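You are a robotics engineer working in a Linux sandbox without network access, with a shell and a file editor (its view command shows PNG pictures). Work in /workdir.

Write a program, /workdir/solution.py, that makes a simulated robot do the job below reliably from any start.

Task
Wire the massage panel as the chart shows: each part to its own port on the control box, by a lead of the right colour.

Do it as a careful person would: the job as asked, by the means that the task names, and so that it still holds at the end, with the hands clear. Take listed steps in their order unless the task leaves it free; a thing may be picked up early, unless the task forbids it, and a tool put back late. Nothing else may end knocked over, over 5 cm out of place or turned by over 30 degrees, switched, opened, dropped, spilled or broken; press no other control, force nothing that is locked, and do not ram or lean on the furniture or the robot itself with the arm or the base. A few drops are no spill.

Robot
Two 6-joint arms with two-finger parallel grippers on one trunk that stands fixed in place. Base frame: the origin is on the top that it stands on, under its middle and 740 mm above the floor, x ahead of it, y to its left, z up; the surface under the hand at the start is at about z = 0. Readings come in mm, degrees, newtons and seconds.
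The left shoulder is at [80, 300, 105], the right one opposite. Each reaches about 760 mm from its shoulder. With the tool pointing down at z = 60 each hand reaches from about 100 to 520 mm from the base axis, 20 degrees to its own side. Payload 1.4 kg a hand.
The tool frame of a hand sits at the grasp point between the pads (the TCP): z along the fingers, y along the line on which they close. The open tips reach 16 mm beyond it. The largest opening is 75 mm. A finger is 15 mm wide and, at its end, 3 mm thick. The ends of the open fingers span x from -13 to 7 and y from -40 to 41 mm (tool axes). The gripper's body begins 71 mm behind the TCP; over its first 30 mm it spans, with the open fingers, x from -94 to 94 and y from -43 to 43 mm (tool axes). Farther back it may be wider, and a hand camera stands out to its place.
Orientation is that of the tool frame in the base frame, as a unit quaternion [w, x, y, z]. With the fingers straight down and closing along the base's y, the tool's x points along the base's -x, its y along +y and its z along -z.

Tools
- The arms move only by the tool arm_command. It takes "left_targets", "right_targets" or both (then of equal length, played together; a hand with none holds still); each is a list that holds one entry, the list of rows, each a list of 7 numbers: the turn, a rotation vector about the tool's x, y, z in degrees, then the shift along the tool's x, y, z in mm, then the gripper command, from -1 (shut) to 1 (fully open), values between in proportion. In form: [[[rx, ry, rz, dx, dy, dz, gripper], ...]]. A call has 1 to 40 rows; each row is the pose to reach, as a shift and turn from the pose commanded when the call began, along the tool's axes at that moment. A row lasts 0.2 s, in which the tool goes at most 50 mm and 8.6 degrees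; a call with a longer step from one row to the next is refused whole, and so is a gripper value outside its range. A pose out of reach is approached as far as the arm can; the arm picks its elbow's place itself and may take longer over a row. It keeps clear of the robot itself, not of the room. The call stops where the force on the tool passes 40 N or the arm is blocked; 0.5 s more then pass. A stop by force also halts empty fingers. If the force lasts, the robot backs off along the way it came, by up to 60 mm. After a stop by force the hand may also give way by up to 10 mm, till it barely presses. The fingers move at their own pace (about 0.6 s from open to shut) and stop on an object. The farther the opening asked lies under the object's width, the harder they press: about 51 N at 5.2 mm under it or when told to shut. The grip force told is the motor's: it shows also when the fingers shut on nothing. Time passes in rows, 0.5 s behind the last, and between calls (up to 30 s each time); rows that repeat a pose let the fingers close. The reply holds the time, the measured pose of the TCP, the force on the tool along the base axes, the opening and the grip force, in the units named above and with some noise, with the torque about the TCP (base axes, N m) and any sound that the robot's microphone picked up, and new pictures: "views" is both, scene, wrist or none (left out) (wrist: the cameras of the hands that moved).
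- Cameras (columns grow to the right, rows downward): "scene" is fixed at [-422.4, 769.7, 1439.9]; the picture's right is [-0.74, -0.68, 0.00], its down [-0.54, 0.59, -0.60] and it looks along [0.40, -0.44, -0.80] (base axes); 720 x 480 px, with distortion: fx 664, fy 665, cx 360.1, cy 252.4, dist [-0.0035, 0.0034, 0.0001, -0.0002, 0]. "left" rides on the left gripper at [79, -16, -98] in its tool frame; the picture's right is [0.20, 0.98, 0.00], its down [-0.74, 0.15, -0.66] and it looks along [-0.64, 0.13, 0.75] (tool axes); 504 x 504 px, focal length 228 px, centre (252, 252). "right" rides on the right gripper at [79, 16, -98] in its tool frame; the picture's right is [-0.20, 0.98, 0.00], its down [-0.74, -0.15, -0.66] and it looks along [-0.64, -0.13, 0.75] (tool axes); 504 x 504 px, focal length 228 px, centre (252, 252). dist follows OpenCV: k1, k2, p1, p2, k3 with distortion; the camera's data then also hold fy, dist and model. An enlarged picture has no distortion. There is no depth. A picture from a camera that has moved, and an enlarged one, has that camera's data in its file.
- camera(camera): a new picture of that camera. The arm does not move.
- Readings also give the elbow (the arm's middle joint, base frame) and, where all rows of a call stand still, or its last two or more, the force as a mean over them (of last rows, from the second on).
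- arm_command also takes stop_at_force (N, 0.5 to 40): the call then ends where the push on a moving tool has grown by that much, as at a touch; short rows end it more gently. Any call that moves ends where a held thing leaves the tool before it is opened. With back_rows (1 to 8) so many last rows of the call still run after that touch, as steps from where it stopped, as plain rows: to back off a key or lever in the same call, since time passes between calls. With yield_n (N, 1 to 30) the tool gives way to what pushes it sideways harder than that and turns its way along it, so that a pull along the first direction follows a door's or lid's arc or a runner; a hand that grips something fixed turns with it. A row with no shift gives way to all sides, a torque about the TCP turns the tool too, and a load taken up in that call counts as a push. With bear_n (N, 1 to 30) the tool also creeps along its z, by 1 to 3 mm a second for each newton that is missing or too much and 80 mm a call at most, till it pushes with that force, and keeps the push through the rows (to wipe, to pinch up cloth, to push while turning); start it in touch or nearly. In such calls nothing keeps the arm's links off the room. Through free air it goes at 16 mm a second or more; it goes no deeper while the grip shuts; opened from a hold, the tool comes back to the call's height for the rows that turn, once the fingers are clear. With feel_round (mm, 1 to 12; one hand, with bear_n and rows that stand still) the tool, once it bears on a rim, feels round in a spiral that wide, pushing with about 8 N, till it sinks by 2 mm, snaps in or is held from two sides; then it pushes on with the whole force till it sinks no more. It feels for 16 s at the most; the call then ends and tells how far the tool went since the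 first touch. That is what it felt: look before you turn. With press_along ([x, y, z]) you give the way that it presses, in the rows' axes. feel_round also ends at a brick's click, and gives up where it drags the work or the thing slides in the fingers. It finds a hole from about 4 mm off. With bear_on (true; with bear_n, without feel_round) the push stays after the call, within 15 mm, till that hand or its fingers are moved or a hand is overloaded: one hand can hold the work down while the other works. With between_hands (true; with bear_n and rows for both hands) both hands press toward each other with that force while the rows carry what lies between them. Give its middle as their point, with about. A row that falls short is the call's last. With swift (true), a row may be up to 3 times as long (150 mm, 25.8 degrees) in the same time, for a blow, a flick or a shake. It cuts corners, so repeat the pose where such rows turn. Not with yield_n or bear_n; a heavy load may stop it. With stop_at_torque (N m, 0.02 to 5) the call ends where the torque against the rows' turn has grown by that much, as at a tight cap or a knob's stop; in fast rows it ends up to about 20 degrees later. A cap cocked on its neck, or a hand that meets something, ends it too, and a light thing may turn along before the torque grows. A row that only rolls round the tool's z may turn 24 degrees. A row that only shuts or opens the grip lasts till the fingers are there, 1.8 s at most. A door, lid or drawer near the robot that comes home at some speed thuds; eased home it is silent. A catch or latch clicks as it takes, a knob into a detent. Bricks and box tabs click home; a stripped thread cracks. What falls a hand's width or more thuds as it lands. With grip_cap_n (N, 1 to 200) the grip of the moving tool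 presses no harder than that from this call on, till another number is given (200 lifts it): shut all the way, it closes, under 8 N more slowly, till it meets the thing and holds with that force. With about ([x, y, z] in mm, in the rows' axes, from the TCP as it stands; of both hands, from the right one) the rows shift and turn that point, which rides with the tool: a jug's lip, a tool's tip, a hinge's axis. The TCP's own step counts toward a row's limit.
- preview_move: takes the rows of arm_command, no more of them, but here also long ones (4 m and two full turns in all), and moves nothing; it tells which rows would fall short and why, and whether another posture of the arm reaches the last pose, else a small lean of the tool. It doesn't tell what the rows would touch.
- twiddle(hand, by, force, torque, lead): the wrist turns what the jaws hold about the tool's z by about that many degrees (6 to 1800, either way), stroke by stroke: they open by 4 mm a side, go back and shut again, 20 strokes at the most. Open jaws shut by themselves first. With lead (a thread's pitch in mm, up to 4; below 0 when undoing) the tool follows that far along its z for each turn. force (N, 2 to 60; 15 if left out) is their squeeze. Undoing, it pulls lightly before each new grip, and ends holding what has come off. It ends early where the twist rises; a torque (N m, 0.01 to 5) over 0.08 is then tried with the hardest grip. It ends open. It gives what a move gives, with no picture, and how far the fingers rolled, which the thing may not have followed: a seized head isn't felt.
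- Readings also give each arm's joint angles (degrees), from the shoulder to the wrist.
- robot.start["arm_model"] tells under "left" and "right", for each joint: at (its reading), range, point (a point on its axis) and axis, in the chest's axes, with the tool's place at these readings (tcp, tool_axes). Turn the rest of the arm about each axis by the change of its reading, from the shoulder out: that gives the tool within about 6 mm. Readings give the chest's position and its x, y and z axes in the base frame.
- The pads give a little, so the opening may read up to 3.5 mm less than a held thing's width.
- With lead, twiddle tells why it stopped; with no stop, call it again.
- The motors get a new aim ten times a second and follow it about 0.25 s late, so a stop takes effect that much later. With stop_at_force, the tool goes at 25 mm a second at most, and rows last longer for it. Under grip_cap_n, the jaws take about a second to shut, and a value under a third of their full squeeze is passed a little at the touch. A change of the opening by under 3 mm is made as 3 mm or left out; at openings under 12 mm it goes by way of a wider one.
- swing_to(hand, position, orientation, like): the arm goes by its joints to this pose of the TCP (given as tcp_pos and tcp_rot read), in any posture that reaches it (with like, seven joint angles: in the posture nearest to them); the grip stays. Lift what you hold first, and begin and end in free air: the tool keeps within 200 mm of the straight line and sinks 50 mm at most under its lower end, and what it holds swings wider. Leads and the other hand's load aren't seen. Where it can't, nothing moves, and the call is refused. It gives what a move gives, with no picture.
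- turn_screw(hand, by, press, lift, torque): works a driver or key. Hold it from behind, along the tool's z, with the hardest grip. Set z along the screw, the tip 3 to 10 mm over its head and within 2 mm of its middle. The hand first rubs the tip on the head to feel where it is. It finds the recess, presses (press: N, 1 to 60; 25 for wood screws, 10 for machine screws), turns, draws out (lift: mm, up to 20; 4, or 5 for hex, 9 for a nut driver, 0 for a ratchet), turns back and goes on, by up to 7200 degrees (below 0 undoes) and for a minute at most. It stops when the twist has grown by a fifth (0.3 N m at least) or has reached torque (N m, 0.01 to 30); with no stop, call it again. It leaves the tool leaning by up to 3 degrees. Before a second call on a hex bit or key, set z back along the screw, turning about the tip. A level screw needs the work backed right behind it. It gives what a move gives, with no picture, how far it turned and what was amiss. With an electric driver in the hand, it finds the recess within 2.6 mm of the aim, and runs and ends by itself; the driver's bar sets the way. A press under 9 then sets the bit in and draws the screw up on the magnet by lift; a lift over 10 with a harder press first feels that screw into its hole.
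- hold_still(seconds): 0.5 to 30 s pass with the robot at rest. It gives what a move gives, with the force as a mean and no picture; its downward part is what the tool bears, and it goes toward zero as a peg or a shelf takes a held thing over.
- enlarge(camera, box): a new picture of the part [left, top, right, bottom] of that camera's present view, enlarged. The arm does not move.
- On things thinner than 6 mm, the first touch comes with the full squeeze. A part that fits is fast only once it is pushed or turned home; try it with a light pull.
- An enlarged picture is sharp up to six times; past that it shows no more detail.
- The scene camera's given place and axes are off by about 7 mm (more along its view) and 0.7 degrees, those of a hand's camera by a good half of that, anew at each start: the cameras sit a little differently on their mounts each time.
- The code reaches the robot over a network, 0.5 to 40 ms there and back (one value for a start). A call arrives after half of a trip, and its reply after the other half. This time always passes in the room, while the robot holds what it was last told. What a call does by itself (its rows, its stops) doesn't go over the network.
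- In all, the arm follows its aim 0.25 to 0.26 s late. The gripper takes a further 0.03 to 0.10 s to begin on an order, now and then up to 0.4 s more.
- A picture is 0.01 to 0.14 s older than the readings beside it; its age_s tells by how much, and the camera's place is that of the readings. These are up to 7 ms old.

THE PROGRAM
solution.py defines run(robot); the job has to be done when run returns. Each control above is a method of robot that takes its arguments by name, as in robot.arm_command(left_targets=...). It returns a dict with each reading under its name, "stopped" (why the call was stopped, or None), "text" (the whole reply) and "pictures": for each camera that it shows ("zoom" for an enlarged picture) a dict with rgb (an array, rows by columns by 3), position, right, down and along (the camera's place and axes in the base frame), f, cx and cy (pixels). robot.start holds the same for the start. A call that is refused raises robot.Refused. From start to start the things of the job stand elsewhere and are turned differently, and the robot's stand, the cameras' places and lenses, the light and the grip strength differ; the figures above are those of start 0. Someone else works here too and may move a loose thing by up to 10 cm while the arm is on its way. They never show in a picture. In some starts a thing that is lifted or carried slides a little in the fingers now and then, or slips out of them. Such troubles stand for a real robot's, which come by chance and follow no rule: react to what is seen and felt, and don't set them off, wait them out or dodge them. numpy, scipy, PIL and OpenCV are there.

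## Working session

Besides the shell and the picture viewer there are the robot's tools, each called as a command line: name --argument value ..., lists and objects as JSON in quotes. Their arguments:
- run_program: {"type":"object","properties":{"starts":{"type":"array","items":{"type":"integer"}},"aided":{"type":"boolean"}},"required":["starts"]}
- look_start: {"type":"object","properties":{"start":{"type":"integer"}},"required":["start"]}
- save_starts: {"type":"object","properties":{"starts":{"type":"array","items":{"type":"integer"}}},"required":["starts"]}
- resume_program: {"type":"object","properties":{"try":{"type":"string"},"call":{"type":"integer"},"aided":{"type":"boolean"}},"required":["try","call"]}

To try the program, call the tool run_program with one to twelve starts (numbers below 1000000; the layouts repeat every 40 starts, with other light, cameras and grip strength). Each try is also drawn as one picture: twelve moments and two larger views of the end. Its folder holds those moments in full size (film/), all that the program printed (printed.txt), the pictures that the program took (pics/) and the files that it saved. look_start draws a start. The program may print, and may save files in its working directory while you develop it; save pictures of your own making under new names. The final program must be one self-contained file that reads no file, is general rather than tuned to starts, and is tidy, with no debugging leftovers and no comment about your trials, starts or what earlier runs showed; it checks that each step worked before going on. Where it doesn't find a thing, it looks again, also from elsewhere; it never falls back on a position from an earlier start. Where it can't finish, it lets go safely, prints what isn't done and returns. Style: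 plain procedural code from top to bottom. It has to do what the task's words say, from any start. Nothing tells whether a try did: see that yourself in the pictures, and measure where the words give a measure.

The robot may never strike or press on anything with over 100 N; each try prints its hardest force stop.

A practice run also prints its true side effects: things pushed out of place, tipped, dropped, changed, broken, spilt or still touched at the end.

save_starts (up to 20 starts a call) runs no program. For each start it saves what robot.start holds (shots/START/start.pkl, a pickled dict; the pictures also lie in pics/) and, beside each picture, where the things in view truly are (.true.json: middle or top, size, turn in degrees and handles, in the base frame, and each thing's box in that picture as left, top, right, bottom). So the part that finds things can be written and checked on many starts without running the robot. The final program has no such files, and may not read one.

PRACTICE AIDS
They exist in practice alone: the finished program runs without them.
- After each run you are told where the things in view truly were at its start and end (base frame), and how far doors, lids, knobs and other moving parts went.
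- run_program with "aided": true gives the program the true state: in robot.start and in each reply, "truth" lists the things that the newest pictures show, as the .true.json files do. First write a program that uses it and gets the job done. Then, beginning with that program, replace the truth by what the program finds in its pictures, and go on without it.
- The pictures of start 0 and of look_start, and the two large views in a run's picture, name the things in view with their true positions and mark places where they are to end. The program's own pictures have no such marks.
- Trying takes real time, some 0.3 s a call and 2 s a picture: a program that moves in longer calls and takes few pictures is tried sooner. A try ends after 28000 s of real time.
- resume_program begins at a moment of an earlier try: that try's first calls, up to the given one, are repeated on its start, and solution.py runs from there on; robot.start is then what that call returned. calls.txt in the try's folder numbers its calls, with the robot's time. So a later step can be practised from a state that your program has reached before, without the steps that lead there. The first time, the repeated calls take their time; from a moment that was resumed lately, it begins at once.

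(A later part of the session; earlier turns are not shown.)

```bash
cd /workdir/src; for s in 7; do grep -n "TROUBLE\|STOP" ../runs/038_start$s/notes.txt | cut -c1-150; done; f=../runs/038_start7/notes.txt; n=$(grep -n "not in the fingers" $f | head -1 | cut -d: -f1); sed -n "$((n-22)),$((n))p" $f | sed 's/centre=//g; s/azimuth/az/g' | cut -c1-150; n=$(grep -n "did not go" $f | head -1 | cut -d: -f1); awk -v n=$n 'NR<=n' $f | tac | sed '/=====/q' | tac | grep -v ' push \| ring \| look \| rim ' | sed 's/centre=//g; s/azimuth/az/g' | cut -c1-130 | head -60
```

```text
199:344 TROUBLE the plug is not in the fingers
529:850 STOP stopped in row 5 (right hand): the force on the tool passed its limit at 42 N (the readings are from after the stop); the commanded pose 
563:895 TROUBLE the plug did not go in
571:921 TROUBLE the fingers missed the plug
316   short [n: row 3 (row 3: joint 4 at its end (1 is at the shoulder); short by 10.0 mm and 5.0 degrees)] move
317   short [n: row 2 (row 2: joint 4 at its end (1 is at the shoulder); short by 11.0 mm and 5.0 degrees)] move
318   short [n: row 2 (row 2: joint 4 at its end (1 is at the shoulder); short by 5.0 mm and 2.0 degrees)] move
319   short [n: row 1 (row 1: joint 4 at its end (1 is at the shoulder); short by 7.0 mm and 3.0 degrees)] move
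320   short [n: row 1 (row 1: joint 4 at its end (1 is at the shoulder); short by 12.0 mm and 6.0 degrees)] move
321   short [n: row 1 (row 1: joint 4 at its end (1 is at the shoulder); short by 5.0 mm and 3.0 degrees)] move
322   short [n: row 2 (row 2: joint 4 at its end (1 is at the shoulder); short by 14.0 mm and 6.0 degrees)] move
323   short [n: row 1 (row 1: joint 4 at its end (1 is at the shoulder); short by 6.0 mm and 3.0 degrees)] move
324   short [n: row 1 (row 1: joint 4 at its end (1 is at the shoulder); short by 7.0 mm and 3.0 degrees)] move
325   short [n: row 2 (row 2: joint 4 at its end (1 is at the shoulder); short by 15.0 mm and 7.0 degrees)] move
326   short [n: row 2 (row 2: joint 4 at its end (1 is at the shoulder); short by 12.0 mm and 6.0 degrees)] move
327   short [n: row 2 (row 2: joint 4 at its end (1 is at the shoulder); short by 11.0 mm and 5.0 degrees)] move
328   short [n: row 2 (row 2: joint 4 at its end (1 is at the shoulder); short by 11.0 mm and 5.0 degrees)] move
329   short [n: row 2 (row 2: joint 4 at its end (1 is at the shoulder); short by 11.0 mm and 5.0 degrees)] move
330   short [n: row 1 (row 1: joint 4 at its end (1 is at the shoulder); short by 8.0 mm and 4.0 degrees)] move
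332  look left (-10.0 263.0 15.0) [{(-15.6 261.4 5.8) az=117.8 pitch=1.18 roll=0 fit=0.83} {(41.2 341.1 6.1) az=2.3 pitch=2.1 roll=0 fit=0.73}]
332 free {(-15.6 261.4 5.8) az=117.8 pitch=1.18 roll=0 fit=0.83} left {wall=[(68.5 125.1 36.0) 60 17] az=74.6 tilt=17 cost=16.9}
334 pick {(-14.9 259.1 5.3) az=115.5 pitch=-0.03 roll=0 fit=0.83} {cost=0.00 point=(-11.9 252.8 5.3) az=115.5 tilt=-15 gap=28.0 back=7}
338   probe (1.0 -0.1 -0.8) [0.20 -0.20 4.0]
340   gap 8.7 54.5
341   held {angle=36.0 ahead=17.2 fit=1.35} tilt 51.2 [90]
343   held {angle=-10.0 ahead=17.8 fit=1.03} tilt 4.9 []
344 TROUBLE the plug is not in the fingers
717 ===== HEAT 1 t 979.0
723  side {(-8.6 -234.8 11.8) az=271.5 pitch=28.4 roll=0 fit=0.94} {(-6.5 -231.6 7.0) az=265.9 pitch=13.5 roll=0 fit=0.96}
723 free {(-6.5 -231.6 7.0) az=265.9 pitch=13.5 roll=0 fit=0.96} right {wall=[(-68.5 -125.1 36.0) 240 17] az=-123.3 tilt=41 cost=1
726 pick {(-6.3 -232.9 5.9) az=261.7 pitch=3.4 roll=0 fit=0.96} {cost=0.00 point=(-5.3 -226.0 6.3) az=261.7 tilt=-15 gap=28.0 back
729   probe (-1.0 0.4 -1.2) [1.40 1.5 5.1]
731   gap 11.1 55.1
732   held {angle=66.0 ahead=6.0 fit=2.2} tilt 81.0 [80]
734   held {angle=66.0 ahead=6.0 fit=2.3} tilt 81.2 [81]
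734  fitting False
737   held {angle=66.0 ahead=6.0 fit=2.6} tilt 48.9 [49]
750   held {angle=18.0 ahead=2.8 fit=2.3} tilt 1.4 [23]
753   held {angle=41.0 ahead=5.4 fit=2.8} tilt 28.5 [27]
753  fitting {cost=0.00 az=-123.3 tilt=43.0}
756   held {angle=40.0 ahead=5.2 fit=2.6} tilt 3.0 [3]
759   hop 0 aim (4.1 6.3 -6.2) tip (2.5 5.2 -1.7) miss (-2.3 -3.7) [-1.6 -1.40 6.7]
762   hop 1 aim (1.8 2.6 -6.2) tip (2.1 2.3 -2.4) miss (-0.6 0.1) [0.60 -0.80 3.5]
763   feel (-2.0 -0.1 -8.9) [-9.8 -10.8 24.6] False
764   feel (0.2 4.3 -12.9) [-11.6 -14.1 31.1] False
765   eased (1.8 4.7 -2.9) [-3.1 -4.2 11.7]
766   held {angle=47.0 ahead=4.4 fit=2.3} tilt 1.6 [5]
766   depth 2.2 {angle=47.0 ahead=4.4 fit=2.3}
768   held {angle=55.0 ahead=4.6 fit=2.9} tilt 12.0 [8]
768  fitting False
771   held {angle=54.0 ahead=4.6 fit=2.7} tilt 37.2 [34]
785   held {angle=32.0 ahead=3.2 fit=2.4} tilt 15.1 [33]
788   held {angle=52.0 ahead=4.6 fit=2.7} tilt 35.6 [34]
788  fitting False
790   held {angle=52.0 ahead=4.6 fit=2.7} tilt 35.3 [34]
802   held {angle=42.0 ahead=4.0 fit=2.3} tilt 25.0 [32]
805   held {angle=51.0 ahead=4.6 fit=2.7} tilt 35.0 [34]
805  fitting {cost=0.00 az=-123.3 tilt=53.0}
808   held {angle=53.0 ahead=4.6 fit=2.7} tilt 0.4 [3]
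811   hop 0 aim (4.1 6.3 -5.6) tip (6.6 7.2 -1.1) miss (-3.7 -3.8) [0.20 0.60 2.6]
814   hop 1 aim (0.4 2.4 -5.6) tip (0.5 3.8 -2.8) miss (10.9 -0.6) [-1.8 -2.4 5.1]
817   hop 2 aim (9.1 2.0 -5.6) tip (12.3 3.7 -1.7) miss (-9.4 -0.3) [-1.10 0.10 3.7]
820   hop 3 aim (1.6 1.8 -5.6) tip (1.8 3.1 -2.7) miss (-4.7 -8.1) [-2.9 -2.4 6.8]
823   hop 4 aim (-2.1 -4.7 -5.6) tip (0.8 -2.7 -2.2) miss (2.1 6.1) [-0.60 -1.5 5.1]
826   hop 5 aim (-0.5 0.2 -5.6) tip (1.6 1.5 -2.8) miss (1.2 1.9) [-0.40 -0.10 2.6]
829   hop 6 aim (0.5 1.7 -5.6) tip (1.9 2.2 -2.8) miss (-2.0 -2.8) [-1.00 -1.30 3.9]
832   held {angle=51.0 ahead=4.6 fit=2.7} tilt 2.0 [3]
832  fitting {cost=0.00 az=-123.3 tilt=53.0}
834   held {angle=51.0 ahead=4.6 fit=2.6} tilt 2.1 [3]
839   hop 0 aim (4.1 6.3 -6.0) tip (4.7 7.0 -1.5) miss (-4.0 -7.5) [-0.90 -0.50 2.3]
842   hop 1 aim (0.1 -1.2 -6.0) tip (0.5 0.9 -2.5) miss (2.8 2.5) [-0.10 0.70 2.9]
845   hop 2 aim (2.4 0.8 -6.0) tip (2.9 2.4 -3.1) miss (0.3 0.9) [-0.90 -0.30 2.1]
848   hop 3 aim (2.7 1.5 -6.0) tip (2.7 3.1 -2.8) miss (0.6 0.4) [-0.90 0.20 2.8]
849   feel (-3.1 1.6 -10.0) [-14.0 -16.6 25.0] False
850 STOP stopped in row 5 (right hand): the force on the tool passed its limit at 42 N (the readings are from after the stop); the
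850   feel (-0.7 5.7 -0.3) [-4.6 -5.8 6.8] False
851   eased (-0.3 5.7 -0.6) [-3.7 -4.6 5.3]
852   held {angle=52.0 ahead=4.0 fit=2.2} tilt 5.6 [3]
852   depth 0.08 {angle=52.0 ahead=4.0 fit=2.2}
854   held {angle=55.0 ahead=4.2 fit=2.5} tilt 0.4 [4]
854  fitting False
857   held {angle=62.0 ahead=4.4 fit=2.5} tilt 44.9 [42]
868   held {angle=52.0 ahead=4.0 fit=2.2} tilt 33.9 [40]
870   held {angle=50.0 ahead=4.0 fit=2.2} tilt 32.1 [39]
872   held {angle=51.0 ahead=4.0 fit=2.2} tilt 33.6 [39]
874   held {angle=49.0 ahead=3.8 fit=2.2} tilt 31.7 [39]
877   held {angle=64.0 ahead=4.2 fit=2.6} tilt 50.4 [42]
```

```bash
cd /workdir/src && wc -l p*.py && sed -n 1,330p p4.py
```

```text
  376 p1.py
  313 p2.py
  298 p3.py
  715 p4.py
    8 pan.py
   15 piv.py
   13 pk.py
   14 pk2.py
   10 pk3.py
    8 pl.py
   10 pp.py
   11 prev.py
   14 prev2.py
 1805 total
# ---------------------------------------------------------------- planning

def spare(job, arm, point, azimuth, tilt, room=8, margin=2):
    """True if the arm can stand there, and a little higher, with room around the hand."""
    T = hand_pose(point, azimuth, tilt)
    higher = hand_pose(point + 18 * UP, azimuth, tilt)
    return min(reach(arm, T), reach(arm, higher)) > margin and clearance(job, T) > room and clear_of_shoulder(arm, T)


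def fingers_fit(T, gap):
    """True if the fingertips, opened to `gap`, come down on neither the panel nor its parts."""
    tips = apply(T, [(x, side * (gap / 2 + y), z) for side in (-1, 1)
                     for x, y, z in ((-8, 3, 16), (5, 3, 16), (-14, 6, 4), (7, 6, 4))])
    return (tips[:, 2] - ground(tips, 1.5)).min() > -4


def plan_pick(job, arm, plug, reverse=False, slack=0):
    """The handiest grip by which the arm can take a plug, best well behind its middle; or None.

    The camera stands on the side of the pin, or in `reverse` on that of the cord. Beside an edge,
    the fingers open less and come down off centre. `slack` narrows the margins.
    """
    liked, axis = 10 if reverse else max(-15, plug.pitch - 62), plug_axis(plug.azimuth, plug.pitch)
    ways = [(swing, OPEN_GAP, 0) for swing in range(-30, 31, 10) if abs(swing) <= 20 + 3 * slack]
    ways += [(0, NARROW_GAP, aside) for aside in range(-1 - slack, 2 + slack)]
    options = sorted((2 * abs(swing) + abs(tilt - liked) + 2 * (OPEN_GAP - gap) + 20 * abs(aside) + 12 * (7 - back),
                      plug.azimuth + 180 * reverse + swing, tilt, gap, aside, back)
                     for swing, gap, aside in ways for tilt in range(-25, 35, 5)
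                     for back in ((1,) if reverse else (7, 5, 3, 1)) if -68 < tilt - plug.pitch < 14 + slack)
    for cost, azimuth, tilt, gap, aside, back in options:
        point = plug.centre - back * axis + aside * heading(azimuth + 90)
        if (fingers_fit(hand_pose(point, azimuth, tilt), gap)
                and spare(job, arm, point + 2 * UP, azimuth, tilt, 8 - slack, 2 - slack / 2)):
            return SimpleNamespace(cost=cost, point=point, azimuth=azimuth, tilt=tilt, gap=gap, back=back)
    return None


def plan_drag(job, arm, plug):
    """The way over the free table by which the arm can drag a plug so that its lead follows; or None."""
    grip = plug.fit > .65 and plug.pitch < 15 and plan_pick(job, arm, plug, reverse=True)
    for swing in (0, 20, -20, 40, -40, 60, -60, 80, -80) if grip else ():
        way = (60 + swing ** 2 / 80) * heading(plug.azimuth + swing)
        path = plug.centre + np.outer([.3, .65, 1], way)
        x, y, _ = apply(invert(job.room), path[-1])
        if (x < CHART_FOOT and abs(y) < 380 and not ground(path[-1], 25) and ground(path, 22).max() <= PANEL_TOP
                and min(clearance(job, eased_pose(arm, point, grip.azimuth, grip.tilt)) for point in path) > 10):
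            return way
    return None


def view_blocked(job, arm, socket, azimuth):
    """True if a seated plug would stand between the camera and the socket."""
    sight = heading(azimuth + 8 * arm.side)[:2]
    others = [np.subtract(other, socket) for other in job.seated]
    return any(0 < other @ sight < 50 and abs(other @ [sight[1], -sight[0]]) < 11 for other in others)


def plan_insertion(job, arm, socket, liked, tilts=range(LEAST_TILT, 42, 4)):
    """An azimuth close to `liked`, and a tilt, at which the arm can plug into a socket, or None."""
    def cost(azimuth, tilt):
        elbow = joints_for(arm, hand_pose(point, azimuth, tilt))[2]
        return (abs(azimuth - liked) + 3 * abs(tilt - tilts[0]) + 3 * max(62 - elbow, 0)
                + 45 * view_blocked(job, arm, socket, azimuth))

    point = at_height(socket, SOCKET_TOP + 16)
    options = sorted((cost(azimuth, tilt), azimuth, tilt) for azimuth in liked + np.arange(-170, 180, 10)
                     for tilt in tilts)
    return next((SimpleNamespace(cost=cost, azimuth=azimuth, tilt=tilt) for cost, azimuth, tilt in options
                 if spare(job, arm, point, azimuth, tilt, 15)), None)


def plan_wall(job, arm, most_tilt, near, azimuth, anchor=None):
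    """A place on a motor's side, the way toward it and the hand's tilt, to stand a plug upright; or None.

    It should be close to `near` and take little turning from `azimuth`. If the lead has a seated end,
    it must be within reach of that and should face away from it, lest the cord wind round the plug.
    The less the tilt, the better the camera tells where the wall is.
    """
    def turning(point, one, other):
        return abs(twist(arm, point, one) - twist(arm, point, other))

    options = []
    for motor in MOTORS:
        plugged = any(span(motor, socket) < 1 for socket in job.seated)
        for inward in range(0, 360, 15):
            point = motor - MOTOR_RADIUS * heading(inward)
            cost = span(point, near) + .5 * turning(point, inward, azimuth) + 150 * plugged
            if anchor is None:
                options.append((cost, point, inward))
            elif span(point, anchor) < 190:
                askew = turning(point, inward, azimuth_of(point[:2] - anchor))
                options.append((cost + .5 * askew + 100 * (askew > 90), point, inward))
    return next(((point, inward, tilt) for _, point, inward in sorted(options, key=lambda option: option[0])
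                 for tilt in range(LEAST_TILT, most_tilt + 1, 4)
                 if spare(job, arm, point + 6 * heading(inward) + 12 * UP, inward, tilt)
                 and spare(job, arm, point - 28 * heading(inward) + 10 * UP, inward, max(tilt, 30))), None)


def plan_second_end(job, plug, anchor, socket):
    """Which arm brings the free end of a lead from `anchor` to the socket, and how; or None."""
    liked = azimuth_of(np.subtract(socket, anchor))
    if plug.colour == "yellow":
        liked += SLACK_TURN["left" if plug.centre[1] > 0 else "right"]
    plans = []
    for arm in job.arms:
        grip = plan_pick(job, arm, plug)
        fitting = grip and plan_insertion(job, arm, socket, liked)
        wall = fitting and plan_wall(job, arm, fitting.tilt, socket, grip.azimuth, anchor)
        if wall:
            plans.append(SimpleNamespace(arm=arm, wall=wall, azimuth=fitting.azimuth, tilt=fitting.tilt,
                                         cost=.5 * fitting.cost + grip.cost + .3 * span(wall[0], socket)))
    return min(plans, key=lambda plan: plan.cost, default=None)


def crosses_lead(job, start, end):
    """True if the way between two places, seen from above, cuts a lead that is in at both ends."""
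    def left_of(a, b, point):
        return wrap(azimuth_of(np.subtract(point, a)) - azimuth_of(np.subtract(b, a))) > 0

    return any(left_of(start, end, a) != left_of(start, end, b) and left_of(a, b, start) != left_of(a, b, end)
               for _, a, b in WIRING.values() if a in job.seated and b in job.seated)


def plan_first_end(job, arm, lead):
    """To which side of the box the arm lays a lead out, and how it plugs it into its port; or None.

    An arm that faces the panel best lays the slackest leads to the front left, away from the other ports.
    """
    ways = [(0, 90 * side, at_height((-10, lead.port[1] + 215 * side), 15)) for side in (-1, 1)]
    if faces_panel(arm) and span(lead.port, lead.socket) < 110:
        ways.append((-400, 135, at_height(lead.port, 15) + 215 * heading(135)))
    plans = []
    for cost, way, spot in ways:
        free_end, askew = (SimpleNamespace(colour=lead.colour, centre=spot + 10 * UP, azimuth=azimuth, pitch=40)
                           for azimuth in (way, way - 20 * np.sign(way)))
        then = plan_second_end(job, free_end, lead.port, lead.socket)
        fitting = then and plan_insertion(job, arm, lead.port, wrap(way + 180))
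        if fitting:
            cost += (fitting.cost + then.cost + .3 * span(spot, lead.socket) + max(span(spot, base_of(arm)) - 640, 0)
                     + 150 * crosses_lead(job, spot[:2], lead.port) + 120 * (not plan_pick(job, then.arm, askew)))
            plans.append(SimpleNamespace(arm=arm, azimuth=fitting.azimuth, tilt=fitting.tilt, cost=cost, spot=spot))
    return min(plans, key=lambda plan: plan.cost, default=None)


# ---------------------------------------------------------------- looking for plugs

def look_at(job, place, distance, azimuth=None, least_tilt=-20):
    """Bring the nearest arm's camera over a place, as steeply as it may; return that arm, or None."""
    arm = min(job.arms, key=lambda arm: span(base_of(arm), place))
    if azimuth is None:
        azimuth = azimuth_of(base_of(arm) - place)
    for swing in (0, 30, -30, 60, -60, 90, -90):
        for tilt in range(least_tilt, 45, 5):
            goal = viewing(arm, place, distance, azimuth + swing, tilt)
            T = hand_pose(*goal)
            if reach(arm, T) > 2 and clearance(job, T) > 15 and clear_of_shoulder(arm, T):
                take_turn(job, arm)
                if abs(reading(arm, "finger_gap") - OPEN_GAP) > 4:
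                    set_gap(arm, OPEN_GAP)
                travel(arm, goal)
                return arm
    return None


def look_for(job, colour, place, radius, pitches, azimuth=None):
    """The loose plugs of a colour around a place, except those that have fooled the hand three times."""
    arm = look_at(job, place, 280, azimuth)
    if not arm:
        return []
    plugs = find_plugs(job, arm, take_picture(arm, place, 210 / radius), colour, place, radius, pitches)
    return [plug for plug in plugs if sum(span(plug.centre, missed) < 10 for missed in job.missed) < 3
            and all(np.linalg.norm(np.cross(unit(plug.centre - plug.eye), at_height(socket, 52) - plug.eye)) > 18
                    for socket in job.seated)]


def find_loose_lead(job, lead, plans):
    """Search the table for a plug of the lead's colour, and for the plan of an arm that can take it.

    Returns them, or None, and the plugs that were seen but are out of reach.
    """
    best = min(plans, key=lambda plan: plan.cost)
    near = best.spot if faces_panel(best.arm) and lead.colour == "grey" else base_of(best.arm)
    side = USUAL_SIDE.get(lead.colour, 1 if near[1] > 0 else -1)
    rows = [(-170, 145), (-170, 290)] if lead.colour == "yellow" else [(-170, 290), (-170, 145)]
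    rows += [(-50, 320), (80, 300), (-40, 130), (80, 120)]
    aside = 55 * heading(140 * lead.searches) * (lead.searches > 0)
    places = [apply(job.room, (x, y * way, 6)) + aside for x, y in rows for way in (side, -side)]
    seen = []
    for place in lead.lost_at[-1:] + places:
        plugs = [plug for plug in look_for(job, lead.colour, at_height(place, 6), 150, (0, 20))
                 if all(span(plug.centre, spot) > 90 for spot in job.abandoned)]
        options = [(plan.cost + grip.cost + .5 * abs(plug.centre[1]) - 100 * plug.fit, plug, plan)
                   for plug in plugs for plan in plans
                   for grip in [plan_pick(job, plan.arm, plug, slack=lead.searches)] if grip]
        if options:
            return min(options, key=lambda option: option[0])[1:], seen
        seen += plugs
    return None, seen


def check_pitch(job, plug):
    """From above, a flat plug can pass for a steep one; a look from its side tells which it is."""
    azimuth = min(plug.azimuth + 90, plug.azimuth - 90, key=lambda azimuth: heading(azimuth)[0])
    arm = plug.pitch > 12 and look_at(job, plug.centre, 200, azimuth, 20)
    if not arm:
        return plug
    again = find_again(arm, take_picture(arm, plug.centre, 3), plug)
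    note(' side',plug,again)
    return again if again.fit > .65 else plug


def find_free_end(job, lead, anchor):
    """Look for the plug at the other end of a seated one: where it was laid, then all around.

    Beside the panel, where other grey leads may lie, it has to point away from the seated end.
    """
    outward = azimuth_of(lead.spot[:2] - anchor)
    views = [(place, None) for place in lead.lost_at[-1:]]
    views += [(lead.spot, outward + swing) for swing in np.sign(wrap(180 - outward)) * np.array([50, 0, -40])]
    views += [(anchor + 130 * heading(outward + swing)[:2], None) for swing in (0, 50, -50, 110, -110, 180)]
    for place, azimuth in views:
        plugs = look_for(job, lead.colour, at_height(place, 15), 100, (5, 25, 50), azimuth)
        for plug in sorted(plugs, key=lambda plug: span(plug.centre, place) - 200 * plug.fit):
            askew = abs(wrap(plug.azimuth - azimuth_of(plug.centre[:2] - anchor)))
            if (plug.fit > .68 and span(plug.centre, anchor) < 265
                    and (askew < 50 or ground(plug.centre, 22) or lead.colour != "grey")):
                return check_pitch(job, plug)
    return None


def look_at_panel(job, distance, azimuth=None):
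    arm = look_at(job, SOCKET_TOP * UP, distance, azimuth)
    if not arm:
        raise RuntimeError("the panel is out of sight")
    return take_picture(arm)


def follow_panel(job):
    """If the panel has shifted since the first look, move the frame with it. Returns a picture of it."""
    for _ in range(3):
        picture = look_at_panel(job, 300, 180)
        (x, y, angle), fit = find_panel_shift(picture)
        seen = pose(turn(2, angle), (x, y, 0))
        if job.first_seen is None:
            job.first_seen = seen
        back = job.first_seen @ invert(seen)
        note('panel',-back[:2,3],-azimuth_of(back[:3,0]),fit)
        if fit < .4 or np.linalg.norm(apply(back, MOTORS) - MOTORS, axis=1).max() < 2.5:
            break
        job.room = back @ job.room
        for arm in job.arms:
            arm.error[6:9] += apply(back, base_of(arm)) - base_of(arm)
            arm.error[0] += azimuth_of(back[:3, 0])
    return picture


def check_panel(job):
    """Follow the panel, and forget the seated plugs whose sockets show empty from two sides."""
    def showing_empty(sockets, picture):
        holes = find_holes(picture, (0, 0), (280, 360))
        return [socket for socket in sockets if any(span(socket, hole) < 7 for hole in holes)]

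    suspects = showing_empty(job.seated, follow_panel(job))
    if suspects:
        note('suspects',suspects)
        for socket in showing_empty(suspects, look_at_panel(job, 350)):
            del job.seated[socket]


# ---------------------------------------------------------------- handling a plug

def approach(job, arm, sighted, reverse=False):
    """Look at a plug from close by and bring the open fingers just over it. Returns it with its grip."""
    def best_grip():
        return plan_pick(job, arm, plug, reverse) or plan_pick(job, arm, plug, reverse, slack=4)

    take_turn(job, arm)
    job.missed.append(sighted.centre)
    plug, height = sighted, SAFE_HEIGHT
    grip = best_grip()
    for _ in range(3):
        travel(arm, (grip.point - 10 * heading(grip.azimuth) + 40 * UP, grip.azimuth, grip.tilt), height)
        before, plug, height = plug, find_again(arm, take_picture(arm, plug.centre, 2.5), sighted), 0
        grip = best_grip()
        note('pick',plug,grip)
        if plug.fit < GOOD_FIT or not grip:
            raise RuntimeError("the plug can't be taken where it was seen")
        if span(before.centre, plug.centre) < 8 and abs(wrap(before.azimuth - plug.azimuth)) < 15:
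            break
    if abs(reading(arm, "finger_gap") - grip.gap) > 3:
        set_gap(arm, grip.gap)
    glide(arm, (grip.point + 25 * UP, grip.azimuth, grip.tilt))
    settle(arm, hand_pose(grip.point + 13 * UP, grip.azimuth, grip.tilt))
    return plug, grip


def close_on(arm, plug, grip):
    """Lower the fingers around a plug, no farther than what lies under them lets them, and shut them."""
    azimuth, tilt = grip.azimuth, grip.tilt
    move(arm, hand_pose(grip.point - 2.5 * UP, azimuth, tilt), step=3, stop_at_force=26)
    note('  probe',stance(arm)[0]-grip.point,reading(arm,'wrist_force'))
    point = grip.point = at_height(grip.point, stance(arm)[0][2] + 1.2)
    move(arm, hand_pose(point, azimuth, tilt))
    squeeze(arm)
    note('  gap',reading(arm,'finger_gap'),reading(arm,'finger_force'))
    for roll in (22, -22):
        if reading(arm, "finger_gap") > 13.5:
            # Gripped corner to corner: come again with the hand rolled, so that the plug turns flat.
            set_gap(arm, 24)
            R = from_rotvec(roll * plug_axis(azimuth, plug.pitch)) @ hand_pose(point, azimuth, tilt)[:3, :3]
            move(arm, pose(R, point + 2 * UP - R @ PAD), step=3)
            squeeze(arm)
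            note('  rolled gap',roll,reading(arm,'finger_gap'),reading(arm,'finger_force'))
    if not holding(arm):
        raise RuntimeError("the fingers missed the plug")


def pick(job, arm, sighted):
    """Take a plug by its body, once more if the fingers have only its rear, and lift it a little."""
    plug, grip = approach(job, arm, sighted)
    close_on(arm, plug, grip)
    arm.held = held_plug(plug.colour, 90 - plug.pitch + grip.tilt, grip.back)
    seen = see_held_plug(arm, arm.held.angle)
    if seen.fit > 1.6 and seen.ahead > 11:
        note('  REGRIP')
        arm.held = None
        set_gap(arm, NARROW_GAP + 3)
        grip.point = grip.point + (seen.ahead - 5) * plug_axis(grip.azimuth, 90 - seen.angle + grip.tilt)
        move(arm, hand_pose(at_height(grip.point, stance(arm)[0][2] + 3), grip.azimuth, grip.tilt), step=3)
        close_on(arm, plug, grip)
```

```bash
cd /workdir/src && sed -n 331,700p p4.py
```

```text
        arm.held = held_plug(plug.colour, seen.angle, 5)
    glide(arm, (grip.point + 40 * UP - 15 * heading(grip.azimuth), grip.azimuth, grip.tilt), step=15)
    measure_plug(arm)
    job.missed.pop()


def draw_out(job, plugs):
    """Drag a lead on by its far plug, if it is among these, as its near one lies too close to an arm."""
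    pairs = [(plug, arm) for plug in plugs for arm in job.arms]
    for plug, arm in sorted(pairs, key=lambda pair: -span(pair[0].centre, base_of(pair[1])) - 100 * pair[0].fit):
        way = plan_drag(job, arm, plug)
        if way is not None:
            note('DRAW OUT',plug,way)
            plug, grip = approach(job, arm, plug, reverse=True)
            close_on(arm, plug, grip)
            glide(arm, *((at_height(grip.point + share * way, height), grip.azimuth, grip.tilt)
                         for share, height in ((.1, grip.point[2] + 15), (1, 22), (1, 10))), step=8)
            let_go(arm)
            job.missed.pop()
            return True
    return False


def carry(arm, goal, landing):
    """Lift a whole lead, land its far end, and draw it out from there to `goal`.

    The lead goes round the panel's front where there is room, and else high over it.
    """
    here, azimuth, _ = stance(arm)
    above = landing + 65 * heading(goal[1])
    crossing = here[1] * above[1] < 0
    route = [(at_height((here[0], np.sign(here[1]) * max(abs(here[1]), 200)), CARRY_HEIGHT), azimuth, 15)]
    if abs(here[1]) < 100 or (crossing and faces_panel(arm)):
        route = [(at_height(here, CARRY_HEIGHT), azimuth, 15), (at_height(here, CROSSING_HEIGHT), goal[1], 15),
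                 (at_height(landing, CROSSING_HEIGHT), goal[1], 15)]
    elif crossing:
        route += [(at_height((-200, 170 * np.sign(y)), CARRY_HEIGHT), goal[1], 15) for y in (here[1], above[1])]
    glide(arm, (here + 40 * UP, azimuth, 15), *route, (at_height(above, CARRY_HEIGHT), goal[1], 15), step=25)
    peek(arm,above)
    arc = [(at_height(goal[0] + share * (above - goal[0]), height), *goal[1:])
           for share, height in ((.95, 215), (.55, 200), (.25, 160), (.03, 112))]
    glide(arm, *arc, goal, step=16)
    peek(arm,above)


def swing_over(arm, goal, anchor):
    """Take a lead's free end to a stance, as high over the other leads as its length allows."""
    start, route = stance(arm), []
    for share in np.linspace(0, 1, 8):
        point, azimuth, tilt = between(arm, start, goal, share)
        dome = 50 + np.sqrt(max(205 ** 2 - span(point, anchor) ** 2, 0))
        height = min(dome, SAFE_HEIGHT, point[2] + 1.2 * span(start[0], goal[0]))
        route.append((at_height(point, max(point[2], height)), azimuth, tilt))
    glide(arm, *route, goal, step=22)


def before_wall(arm, plan, height, shift=0):
    """The stance in which the held plug's pin points at the wall, `height` above its top."""
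    point, azimuth, tilt = plan.wall
    tilt = max(tilt, min(arm.held.angle - 60, 30))
    return stance_for(point + shift - 11 * heading(azimuth) + height * UP, azimuth, tilt, arm.held.tip)


def stand_upright(arm, plan):
    """Push the pin against a motor's side under a light grip, rising as the plug swings round,
    till it sits so that it is upright at the planned tilt of the hand.

    `plan.beyond` keeps how much farther off than it looks that wall has turned out to be.
    """
    def sine(angle):
        return np.sin(np.radians(angle))

    def see_wall():
        motor = plan.wall[0] + MOTOR_RADIUS * inward
        return find_motor(take_picture(arm, motor, 2.6), motor) - (MOTOR_RADIUS + 2.5) * inward

    def lean_on_wall(lean, hand_tilt, pushes=1):
        goal = (point + (plan.beyond - 1 - length * sine(lean)) * inward
                + max(length * sine(90 - lean) - 9 - .275 * lean, 12 if lean < 20 else -99) * UP)
        for _ in range(pushes):
            forget_aim(arm)
            move(arm, hand_pose(goal, azimuth, hand_tilt), step=3)
            note('  push',lean,plan.beyond,(stance(arm)[0]-goal)@inward,stance(arm)[0][2]-goal[2],reading(arm,'wrist_force'),reading(arm,'finger_force'))
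            if (goal - stance(arm)[0]) @ inward < 1.2:
                break
        return stance(arm)[0]

    def learn(lean):
        plan.beyond += np.clip(.9 * ((pads - point) @ inward + 1 + length * sine(lean) - plan.beyond), -4, 5)

    measure_plug(arm)
    _, azimuth, tilt = plan.wall
    last_lean = plan.tilt - tilt
    inward, length = heading(azimuth), arm.held.ahead + nose(arm.held.colour) - 2
    glide(arm, before_wall(arm, plan, 15), step=15)
    point = see_wall()
    if span(point, plan.wall[0]) > 14:
        raise RuntimeError("the panel has shifted")
    start = before_wall(arm, plan, -15, point - plan.wall[0])
    move(arm, hand_pose(start[0] + 30 * UP, *start[1:]))
    settle(arm, hand_pose(*start), 2)
    squeeze(arm, 3)
    for lean, hand_tilt in ((40, start[2]), (27 + last_lean / 2, (start[2] + tilt) / 2)):
        if arm.held.angle - start[2] > lean - 8:
            lean_on_wall(lean, hand_tilt, 2)
    lean_on_wall(last_lean + 15, tilt)
    point = see_wall()
    for lean in last_lean + np.array([6, 2, 2, 2]):
        pads = lean_on_wall(lean, tilt)
        seen = see_held_plug(arm, tilt + lean, at_wall=True)
        if seen.fit < 1.65 or seen.angle < plan.tilt + 6 or plan.beyond > 10:
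            break
        learn(seen.angle - tilt)
    squeeze(arm)
    move(arm, *(hand_pose(at_height(pads - 16 * inward, z), azimuth, tilt) for z in (pads[2], SOCKET_TOP + 52)),
         step=10)
    arm.held = held_plug(arm.held.colour, tilt + lean, arm.held.ahead)
    measure_plug(arm)
    learn(arm.held.angle - tilt)


def push_home(arm, tilt):
    """Push along the plug, if need be rocking it about its tip, till it clicks; then ease off."""
    start, along = stance(arm)[0], held_axis(tilt).tolist()
    rocking = [[*(angle * axis), 0, 0, 0] for axis in (np.array([0, 1, 0]), held_axis(tilt + 90))
               for angle in (3, 6, 0, -6, -3, 0)]
    for force, rows in ((27, [[0] * 6] * 8), (30, rocking)):
        send_rows(arm, rows, bear_n=force, press_along=along, about=arm.held.tip.tolist())
        note('  feel',stance(arm)[0]-start,reading(arm,'wrist_force'),arm.clicked)
        if arm.clicked or start[2] - stance(arm)[0][2] > PINS[arm.held.colour][0] + 8:
            break
    send_rows(arm, [[0] * 6] * 3, bear_n=3, press_along=along)
    note('  eased',stance(arm)[0]-start,reading(arm,'wrist_force'))
    forget_aim(arm)
    return arm.clicked


def push_again(arm, floor, tilt):
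    """If the pin is well down in its hole, let the plug straighten, take it higher up and push once more."""
    seen = see_held_plug(arm, tilt, at_wall=True)
    note('  depth',floor-apply(tool_now(arm),seen.tip)[2],seen)
    if seen.fit < 1.65 or floor - apply(tool_now(arm), seen.tip)[2] < 6:
        return False
    set_gap(arm, NARROW_GAP)
    rise(arm, max(5 - seen.ahead, 1), 3)
    squeeze(arm)
    arm.held = held_plug(seen.colour, tilt, max(seen.ahead, 5))
    return holding(arm) and push_home(arm, tilt)


def insert(arm, socket, azimuth, tilt, nudge):
    """Set the pin down by the socket, hop it into the hole as the camera shows, and push it home."""
    def tip_at(point):
        return hand_pose(point, azimuth, tilt, arm.held.tip)

    aim, arm.clicked = socket - 7.5 * heading(azimuth) - 4.5 * UP, False
    settle(arm, tip_at(aim + 21 * UP), 1.5, 10)
    for hop in range(7):
        above = aim + (11 if hop else 16) * UP
        move(arm, tip_at(above - 5 * heading(azimuth + 30)), tip_at(above - 3 * UP), tip_at(aim), step=2.5)
        picture = take_picture(arm, socket, 3.6)
        tip = apply(picture.tool, arm.held.tip)
        if hop == 0:
            floor = tip[2]
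            aim[2] = floor - 4.5
        sunk = np.clip(floor - tip[2], 0, 2)
        pin = on_level(picture, project(picture, tip), SOCKET_TOP - .25 - sunk)
        miss = at_height(find_ring(picture, socket) + nudge - pin, 0)
        note('  hop',hop,'aim',aim-socket,'tip',tip-socket,'miss',miss[:2],reading(arm,'wrist_force'))
        if hop and (sunk > 1.8 or np.linalg.norm(miss) < .6 + .15 * hop):
            return push_home(arm, tilt) or push_again(arm, floor, tilt)
        if np.linalg.norm(miss) > 22:
            break
        move(arm, tip_at(aim + 11 * UP), step=4)
        aim += miss * (.8 if hop else 1)
    return False


def let_go(arm):
    """Open the fingers and draw them straight up along the lead."""
    set_gap(arm, 23)
    arm.held = None
    rise(arm, 40, 12)
    rise(arm, max(SAFE_HEIGHT - stance(arm)[0][2], 0), 20)


def plug_in(job, plan, socket, anchor=None):
    """Stand the held plug upright and seat it. A lead with no seated end is laid out on the way."""
    arm, place, plan.beyond, failures = plan.arm, at_height(socket, SOCKET_TOP), 0.0, 0
    for _ in range(8):
        tilts, arrived = arm.held.angle + np.array([2, 4, 0, 6]), span(stance(arm)[0], place) < 25
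        fitting = (arm.held.angle < max(plan.tilt + 11, 36 * arrived)
                   and plan_insertion(job, arm, socket, plan.azimuth, tilts))
        note(' fitting',fitting)
        if not fitting:
            if arm.held.angle < plan.tilt + 4:
                break
            if anchor:
                swing_over(arm, before_wall(arm, plan, 38), anchor)
            else:
                travel(arm, before_wall(arm, plan, 38), LOW_HEIGHT, 22)
            stand_upright(arm, plan)
            continue
        above = place + 45 * UP - 7.5 * heading(fitting.azimuth)
        goal = stance_for(above, fitting.azimuth, fitting.tilt, arm.held.tip)
        if arrived:
            travel(arm, goal, 0, 10)
        elif anchor:
            swing_over(arm, goal, anchor)
        else:
            carry(arm, goal, place + 1.15 * (plan.spot - place))
        measure_plug(arm)
        if abs(arm.held.angle + 2 - fitting.tilt) > 4:
            continue
        if insert(arm, place, fitting.azimuth, fitting.tilt, 1.5 * (failures > 1) * heading(120 * failures)):
            note('  seat',seat_check(arm,place))
            job.seated[socket] = SimpleNamespace(arm=arm, stance=stance(arm), held=arm.held)
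            let_go(arm)
            peek(arm,place)
            return
        failures += 1
        rise(arm, place[2] + 70 - stance(arm)[0][2], 6)
        arm.held.fit = 0.0
        measure_plug(arm)
    raise RuntimeError("the plug did not go in")


def lay_down(job, arm, lead):
    """Put the held plug flat on the table: out from its seated end, or where the lead was taken."""
    anchor = next((end for end in (lead.port, lead.socket) if end in job.seated), None)
    if anchor:
        place, azimuth = lead.spot, azimuth_of(lead.spot[:2] - anchor)
    else:
        place, azimuth = lead.home.get(arm.name, (apply(job.room, (-170, 240 * arm.side, 0)), 180))
    tilt = next((tilt for tilt in range(int(max(-15, arm.held.angle - 90)), 30, 3)
                 if spare(job, arm, at_height(place, 20), azimuth, tilt)), 15)
    lean, length = np.radians(arm.held.angle - tilt), np.linalg.norm(arm.held.tip - PAD)
    flat = at_height(place, ground(place, 30) + 9)
    goal = flat + length * ((1 - np.sin(lean)) * heading(azimuth) + max(np.cos(lean), 0) * UP), azimuth, tilt
    if anchor:
        swing_over(arm, goal, anchor)
    else:
        carry(arm, goal, place - 250 * heading(azimuth))
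    lead.lost_at.append(place)
    if lean < np.radians(70):
        squeeze(arm, 3)
        glide(arm, ((goal[0] + flat) / 2, azimuth, tilt), (flat, azimuth, tilt), step=4)
    let_go(arm)


def unplug(job, lead, socket):
    """Take a seated plug as it was let go, pull it out, and put the lead back on the table."""
    arm, (point, azimuth, tilt) = job.seated[socket].arm, job.seated[socket].stance
    take_turn(job, arm)
    set_gap(arm, NARROW_GAP + 3)
    travel(arm, (point + 35 * UP, azimuth, tilt), step=22)
    settle(arm, hand_pose(point + 3 * UP, azimuth, tilt))
    squeeze(arm)
    if not holding(arm):
        raise RuntimeError("the fingers missed the seated plug")
    arm.held = job.seated.pop(socket).held
    rise(arm, 45, 4)
    lay_down(job, arm, lead)


# ---------------------------------------------------------------- the job

def first_end(job, lead):
    """Plug a lead from the table into its port, with its other end laid out beside the box."""
    plans = [plan for plan in (plan_first_end(job, arm, lead) for arm in job.arms) if plan]
    note('plans',[(p.arm.name,p) for p in plans])
    if not plans:
        raise RuntimeError("the port is out of reach")
    found, out_of_reach = find_loose_lead(job, lead, plans)
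    if not found:
        if draw_out(job, out_of_reach):
            return
        lead.searches += 1
        raise RuntimeError(f"no {lead.colour} lead is in reach")
    plug, plan = found
    if not ground(plug.centre, 22):
        lead.home[plan.arm.name] = plug.centre, plug.azimuth
    pick(job, plan.arm, plug)
    plan.wall = plan_wall(job, plan.arm, plan.tilt, *stance(plan.arm)[:2])
    note('wall',plan.wall)
    if not plan.wall:
        raise RuntimeError("there is no place to stand the plug upright")
    lead.spot, lead.tries, lead.lost_at = plan.spot, 0, []
    plug_in(job, plan, lead.port)


def second_end(job, lead, anchor):
    """Plug in the free end of a lead whose other end is in the socket `anchor`.

    Where that end can't be had after a second look, or has given trouble five times, the lead
    comes out again, to be laid out anew.
    """
    socket = lead.socket if anchor == lead.port else lead.port
    lead.tries += 1
    plug = lead.tries <= 5 and find_free_end(job, lead, anchor)
    plan = plug and plan_second_end(job, plug, anchor, socket)
    note('free',plug,plan and plan.arm.name,plan)
    if FORCE(lead): plan=None; lead.tries=2
    if plan:
        pick(job, plan.arm, plug)
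        plug_in(job, plan, socket, anchor)
    elif lead.tries == 1:
        lead.lost_at += [plug.centre] if plug else []
        raise RuntimeError("the free end can't be had")
    else:
        unplug(job, lead, anchor)
    check_panel(job)


def recover(job, lead):
    """After a setback, put down what is held, bring the hand up empty, and look the panel over."""
    for attempt in range(3):
        arm = job.busy
        try:
            if attempt == 0 and arm.held and reading(arm, "finger_gap") > 1.5:
                squeeze(arm)
                lay_down(job, arm, lead)
            else:
                if arm.held or arm.grip < -.9:
                    lead.lost_at.append(stance(arm)[0])
                let_go(arm)
            return check_panel(job)
        except (RuntimeError, arm.robot.Refused) as trouble:
            print(f"{lead.name}: {trouble}.")
            note('TROUBLE',trouble)
    raise RuntimeError("the arm can't get clear")


def connect(job, lead):
    """Work on a lead till both its ends are seated, or the attempts are used up."""
    lead.searches = 0
    for _ in range(14):
        seated = [end for end in (lead.port, lead.socket) if end in job.seated]
        if len(seated) == 2 or lead.searches == 3:
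            return
        checkpoint(job,lead.name,len(seated))
        try:
            if seated:
                second_end(job, lead, seated[0])
            else:
                first_end(job, lead)
        except (RuntimeError, job.busy.robot.Refused) as trouble:
            print(f"{lead.name}: {trouble}.")
            note('TROUBLE',trouble)
            peek(job.busy,stance(job.busy)[0])
            recover(job, lead)


def unwired(job):
    return [lead for lead in job.leads if lead.port not in job.seated or lead.socket not in job.seated]


def wire(job):
    for _ in range(2):
        for lead in unwired(job):
            job.abandoned = [other.spot for other in unwired(job) if other is not lead and other.port in job.seated]
            connect(job, lead)
    park(job.busy)


def run(robot):
    arms = [new_arm(robot, name) for name in ("left", "right")]
    leads = [SimpleNamespace(name=name, colour=colour, port=port, socket=socket,
                             spot=None, home={}, lost_at=[], tries=0, searches=0)
             for name, (colour, port, socket) in WIRING.items()]
```

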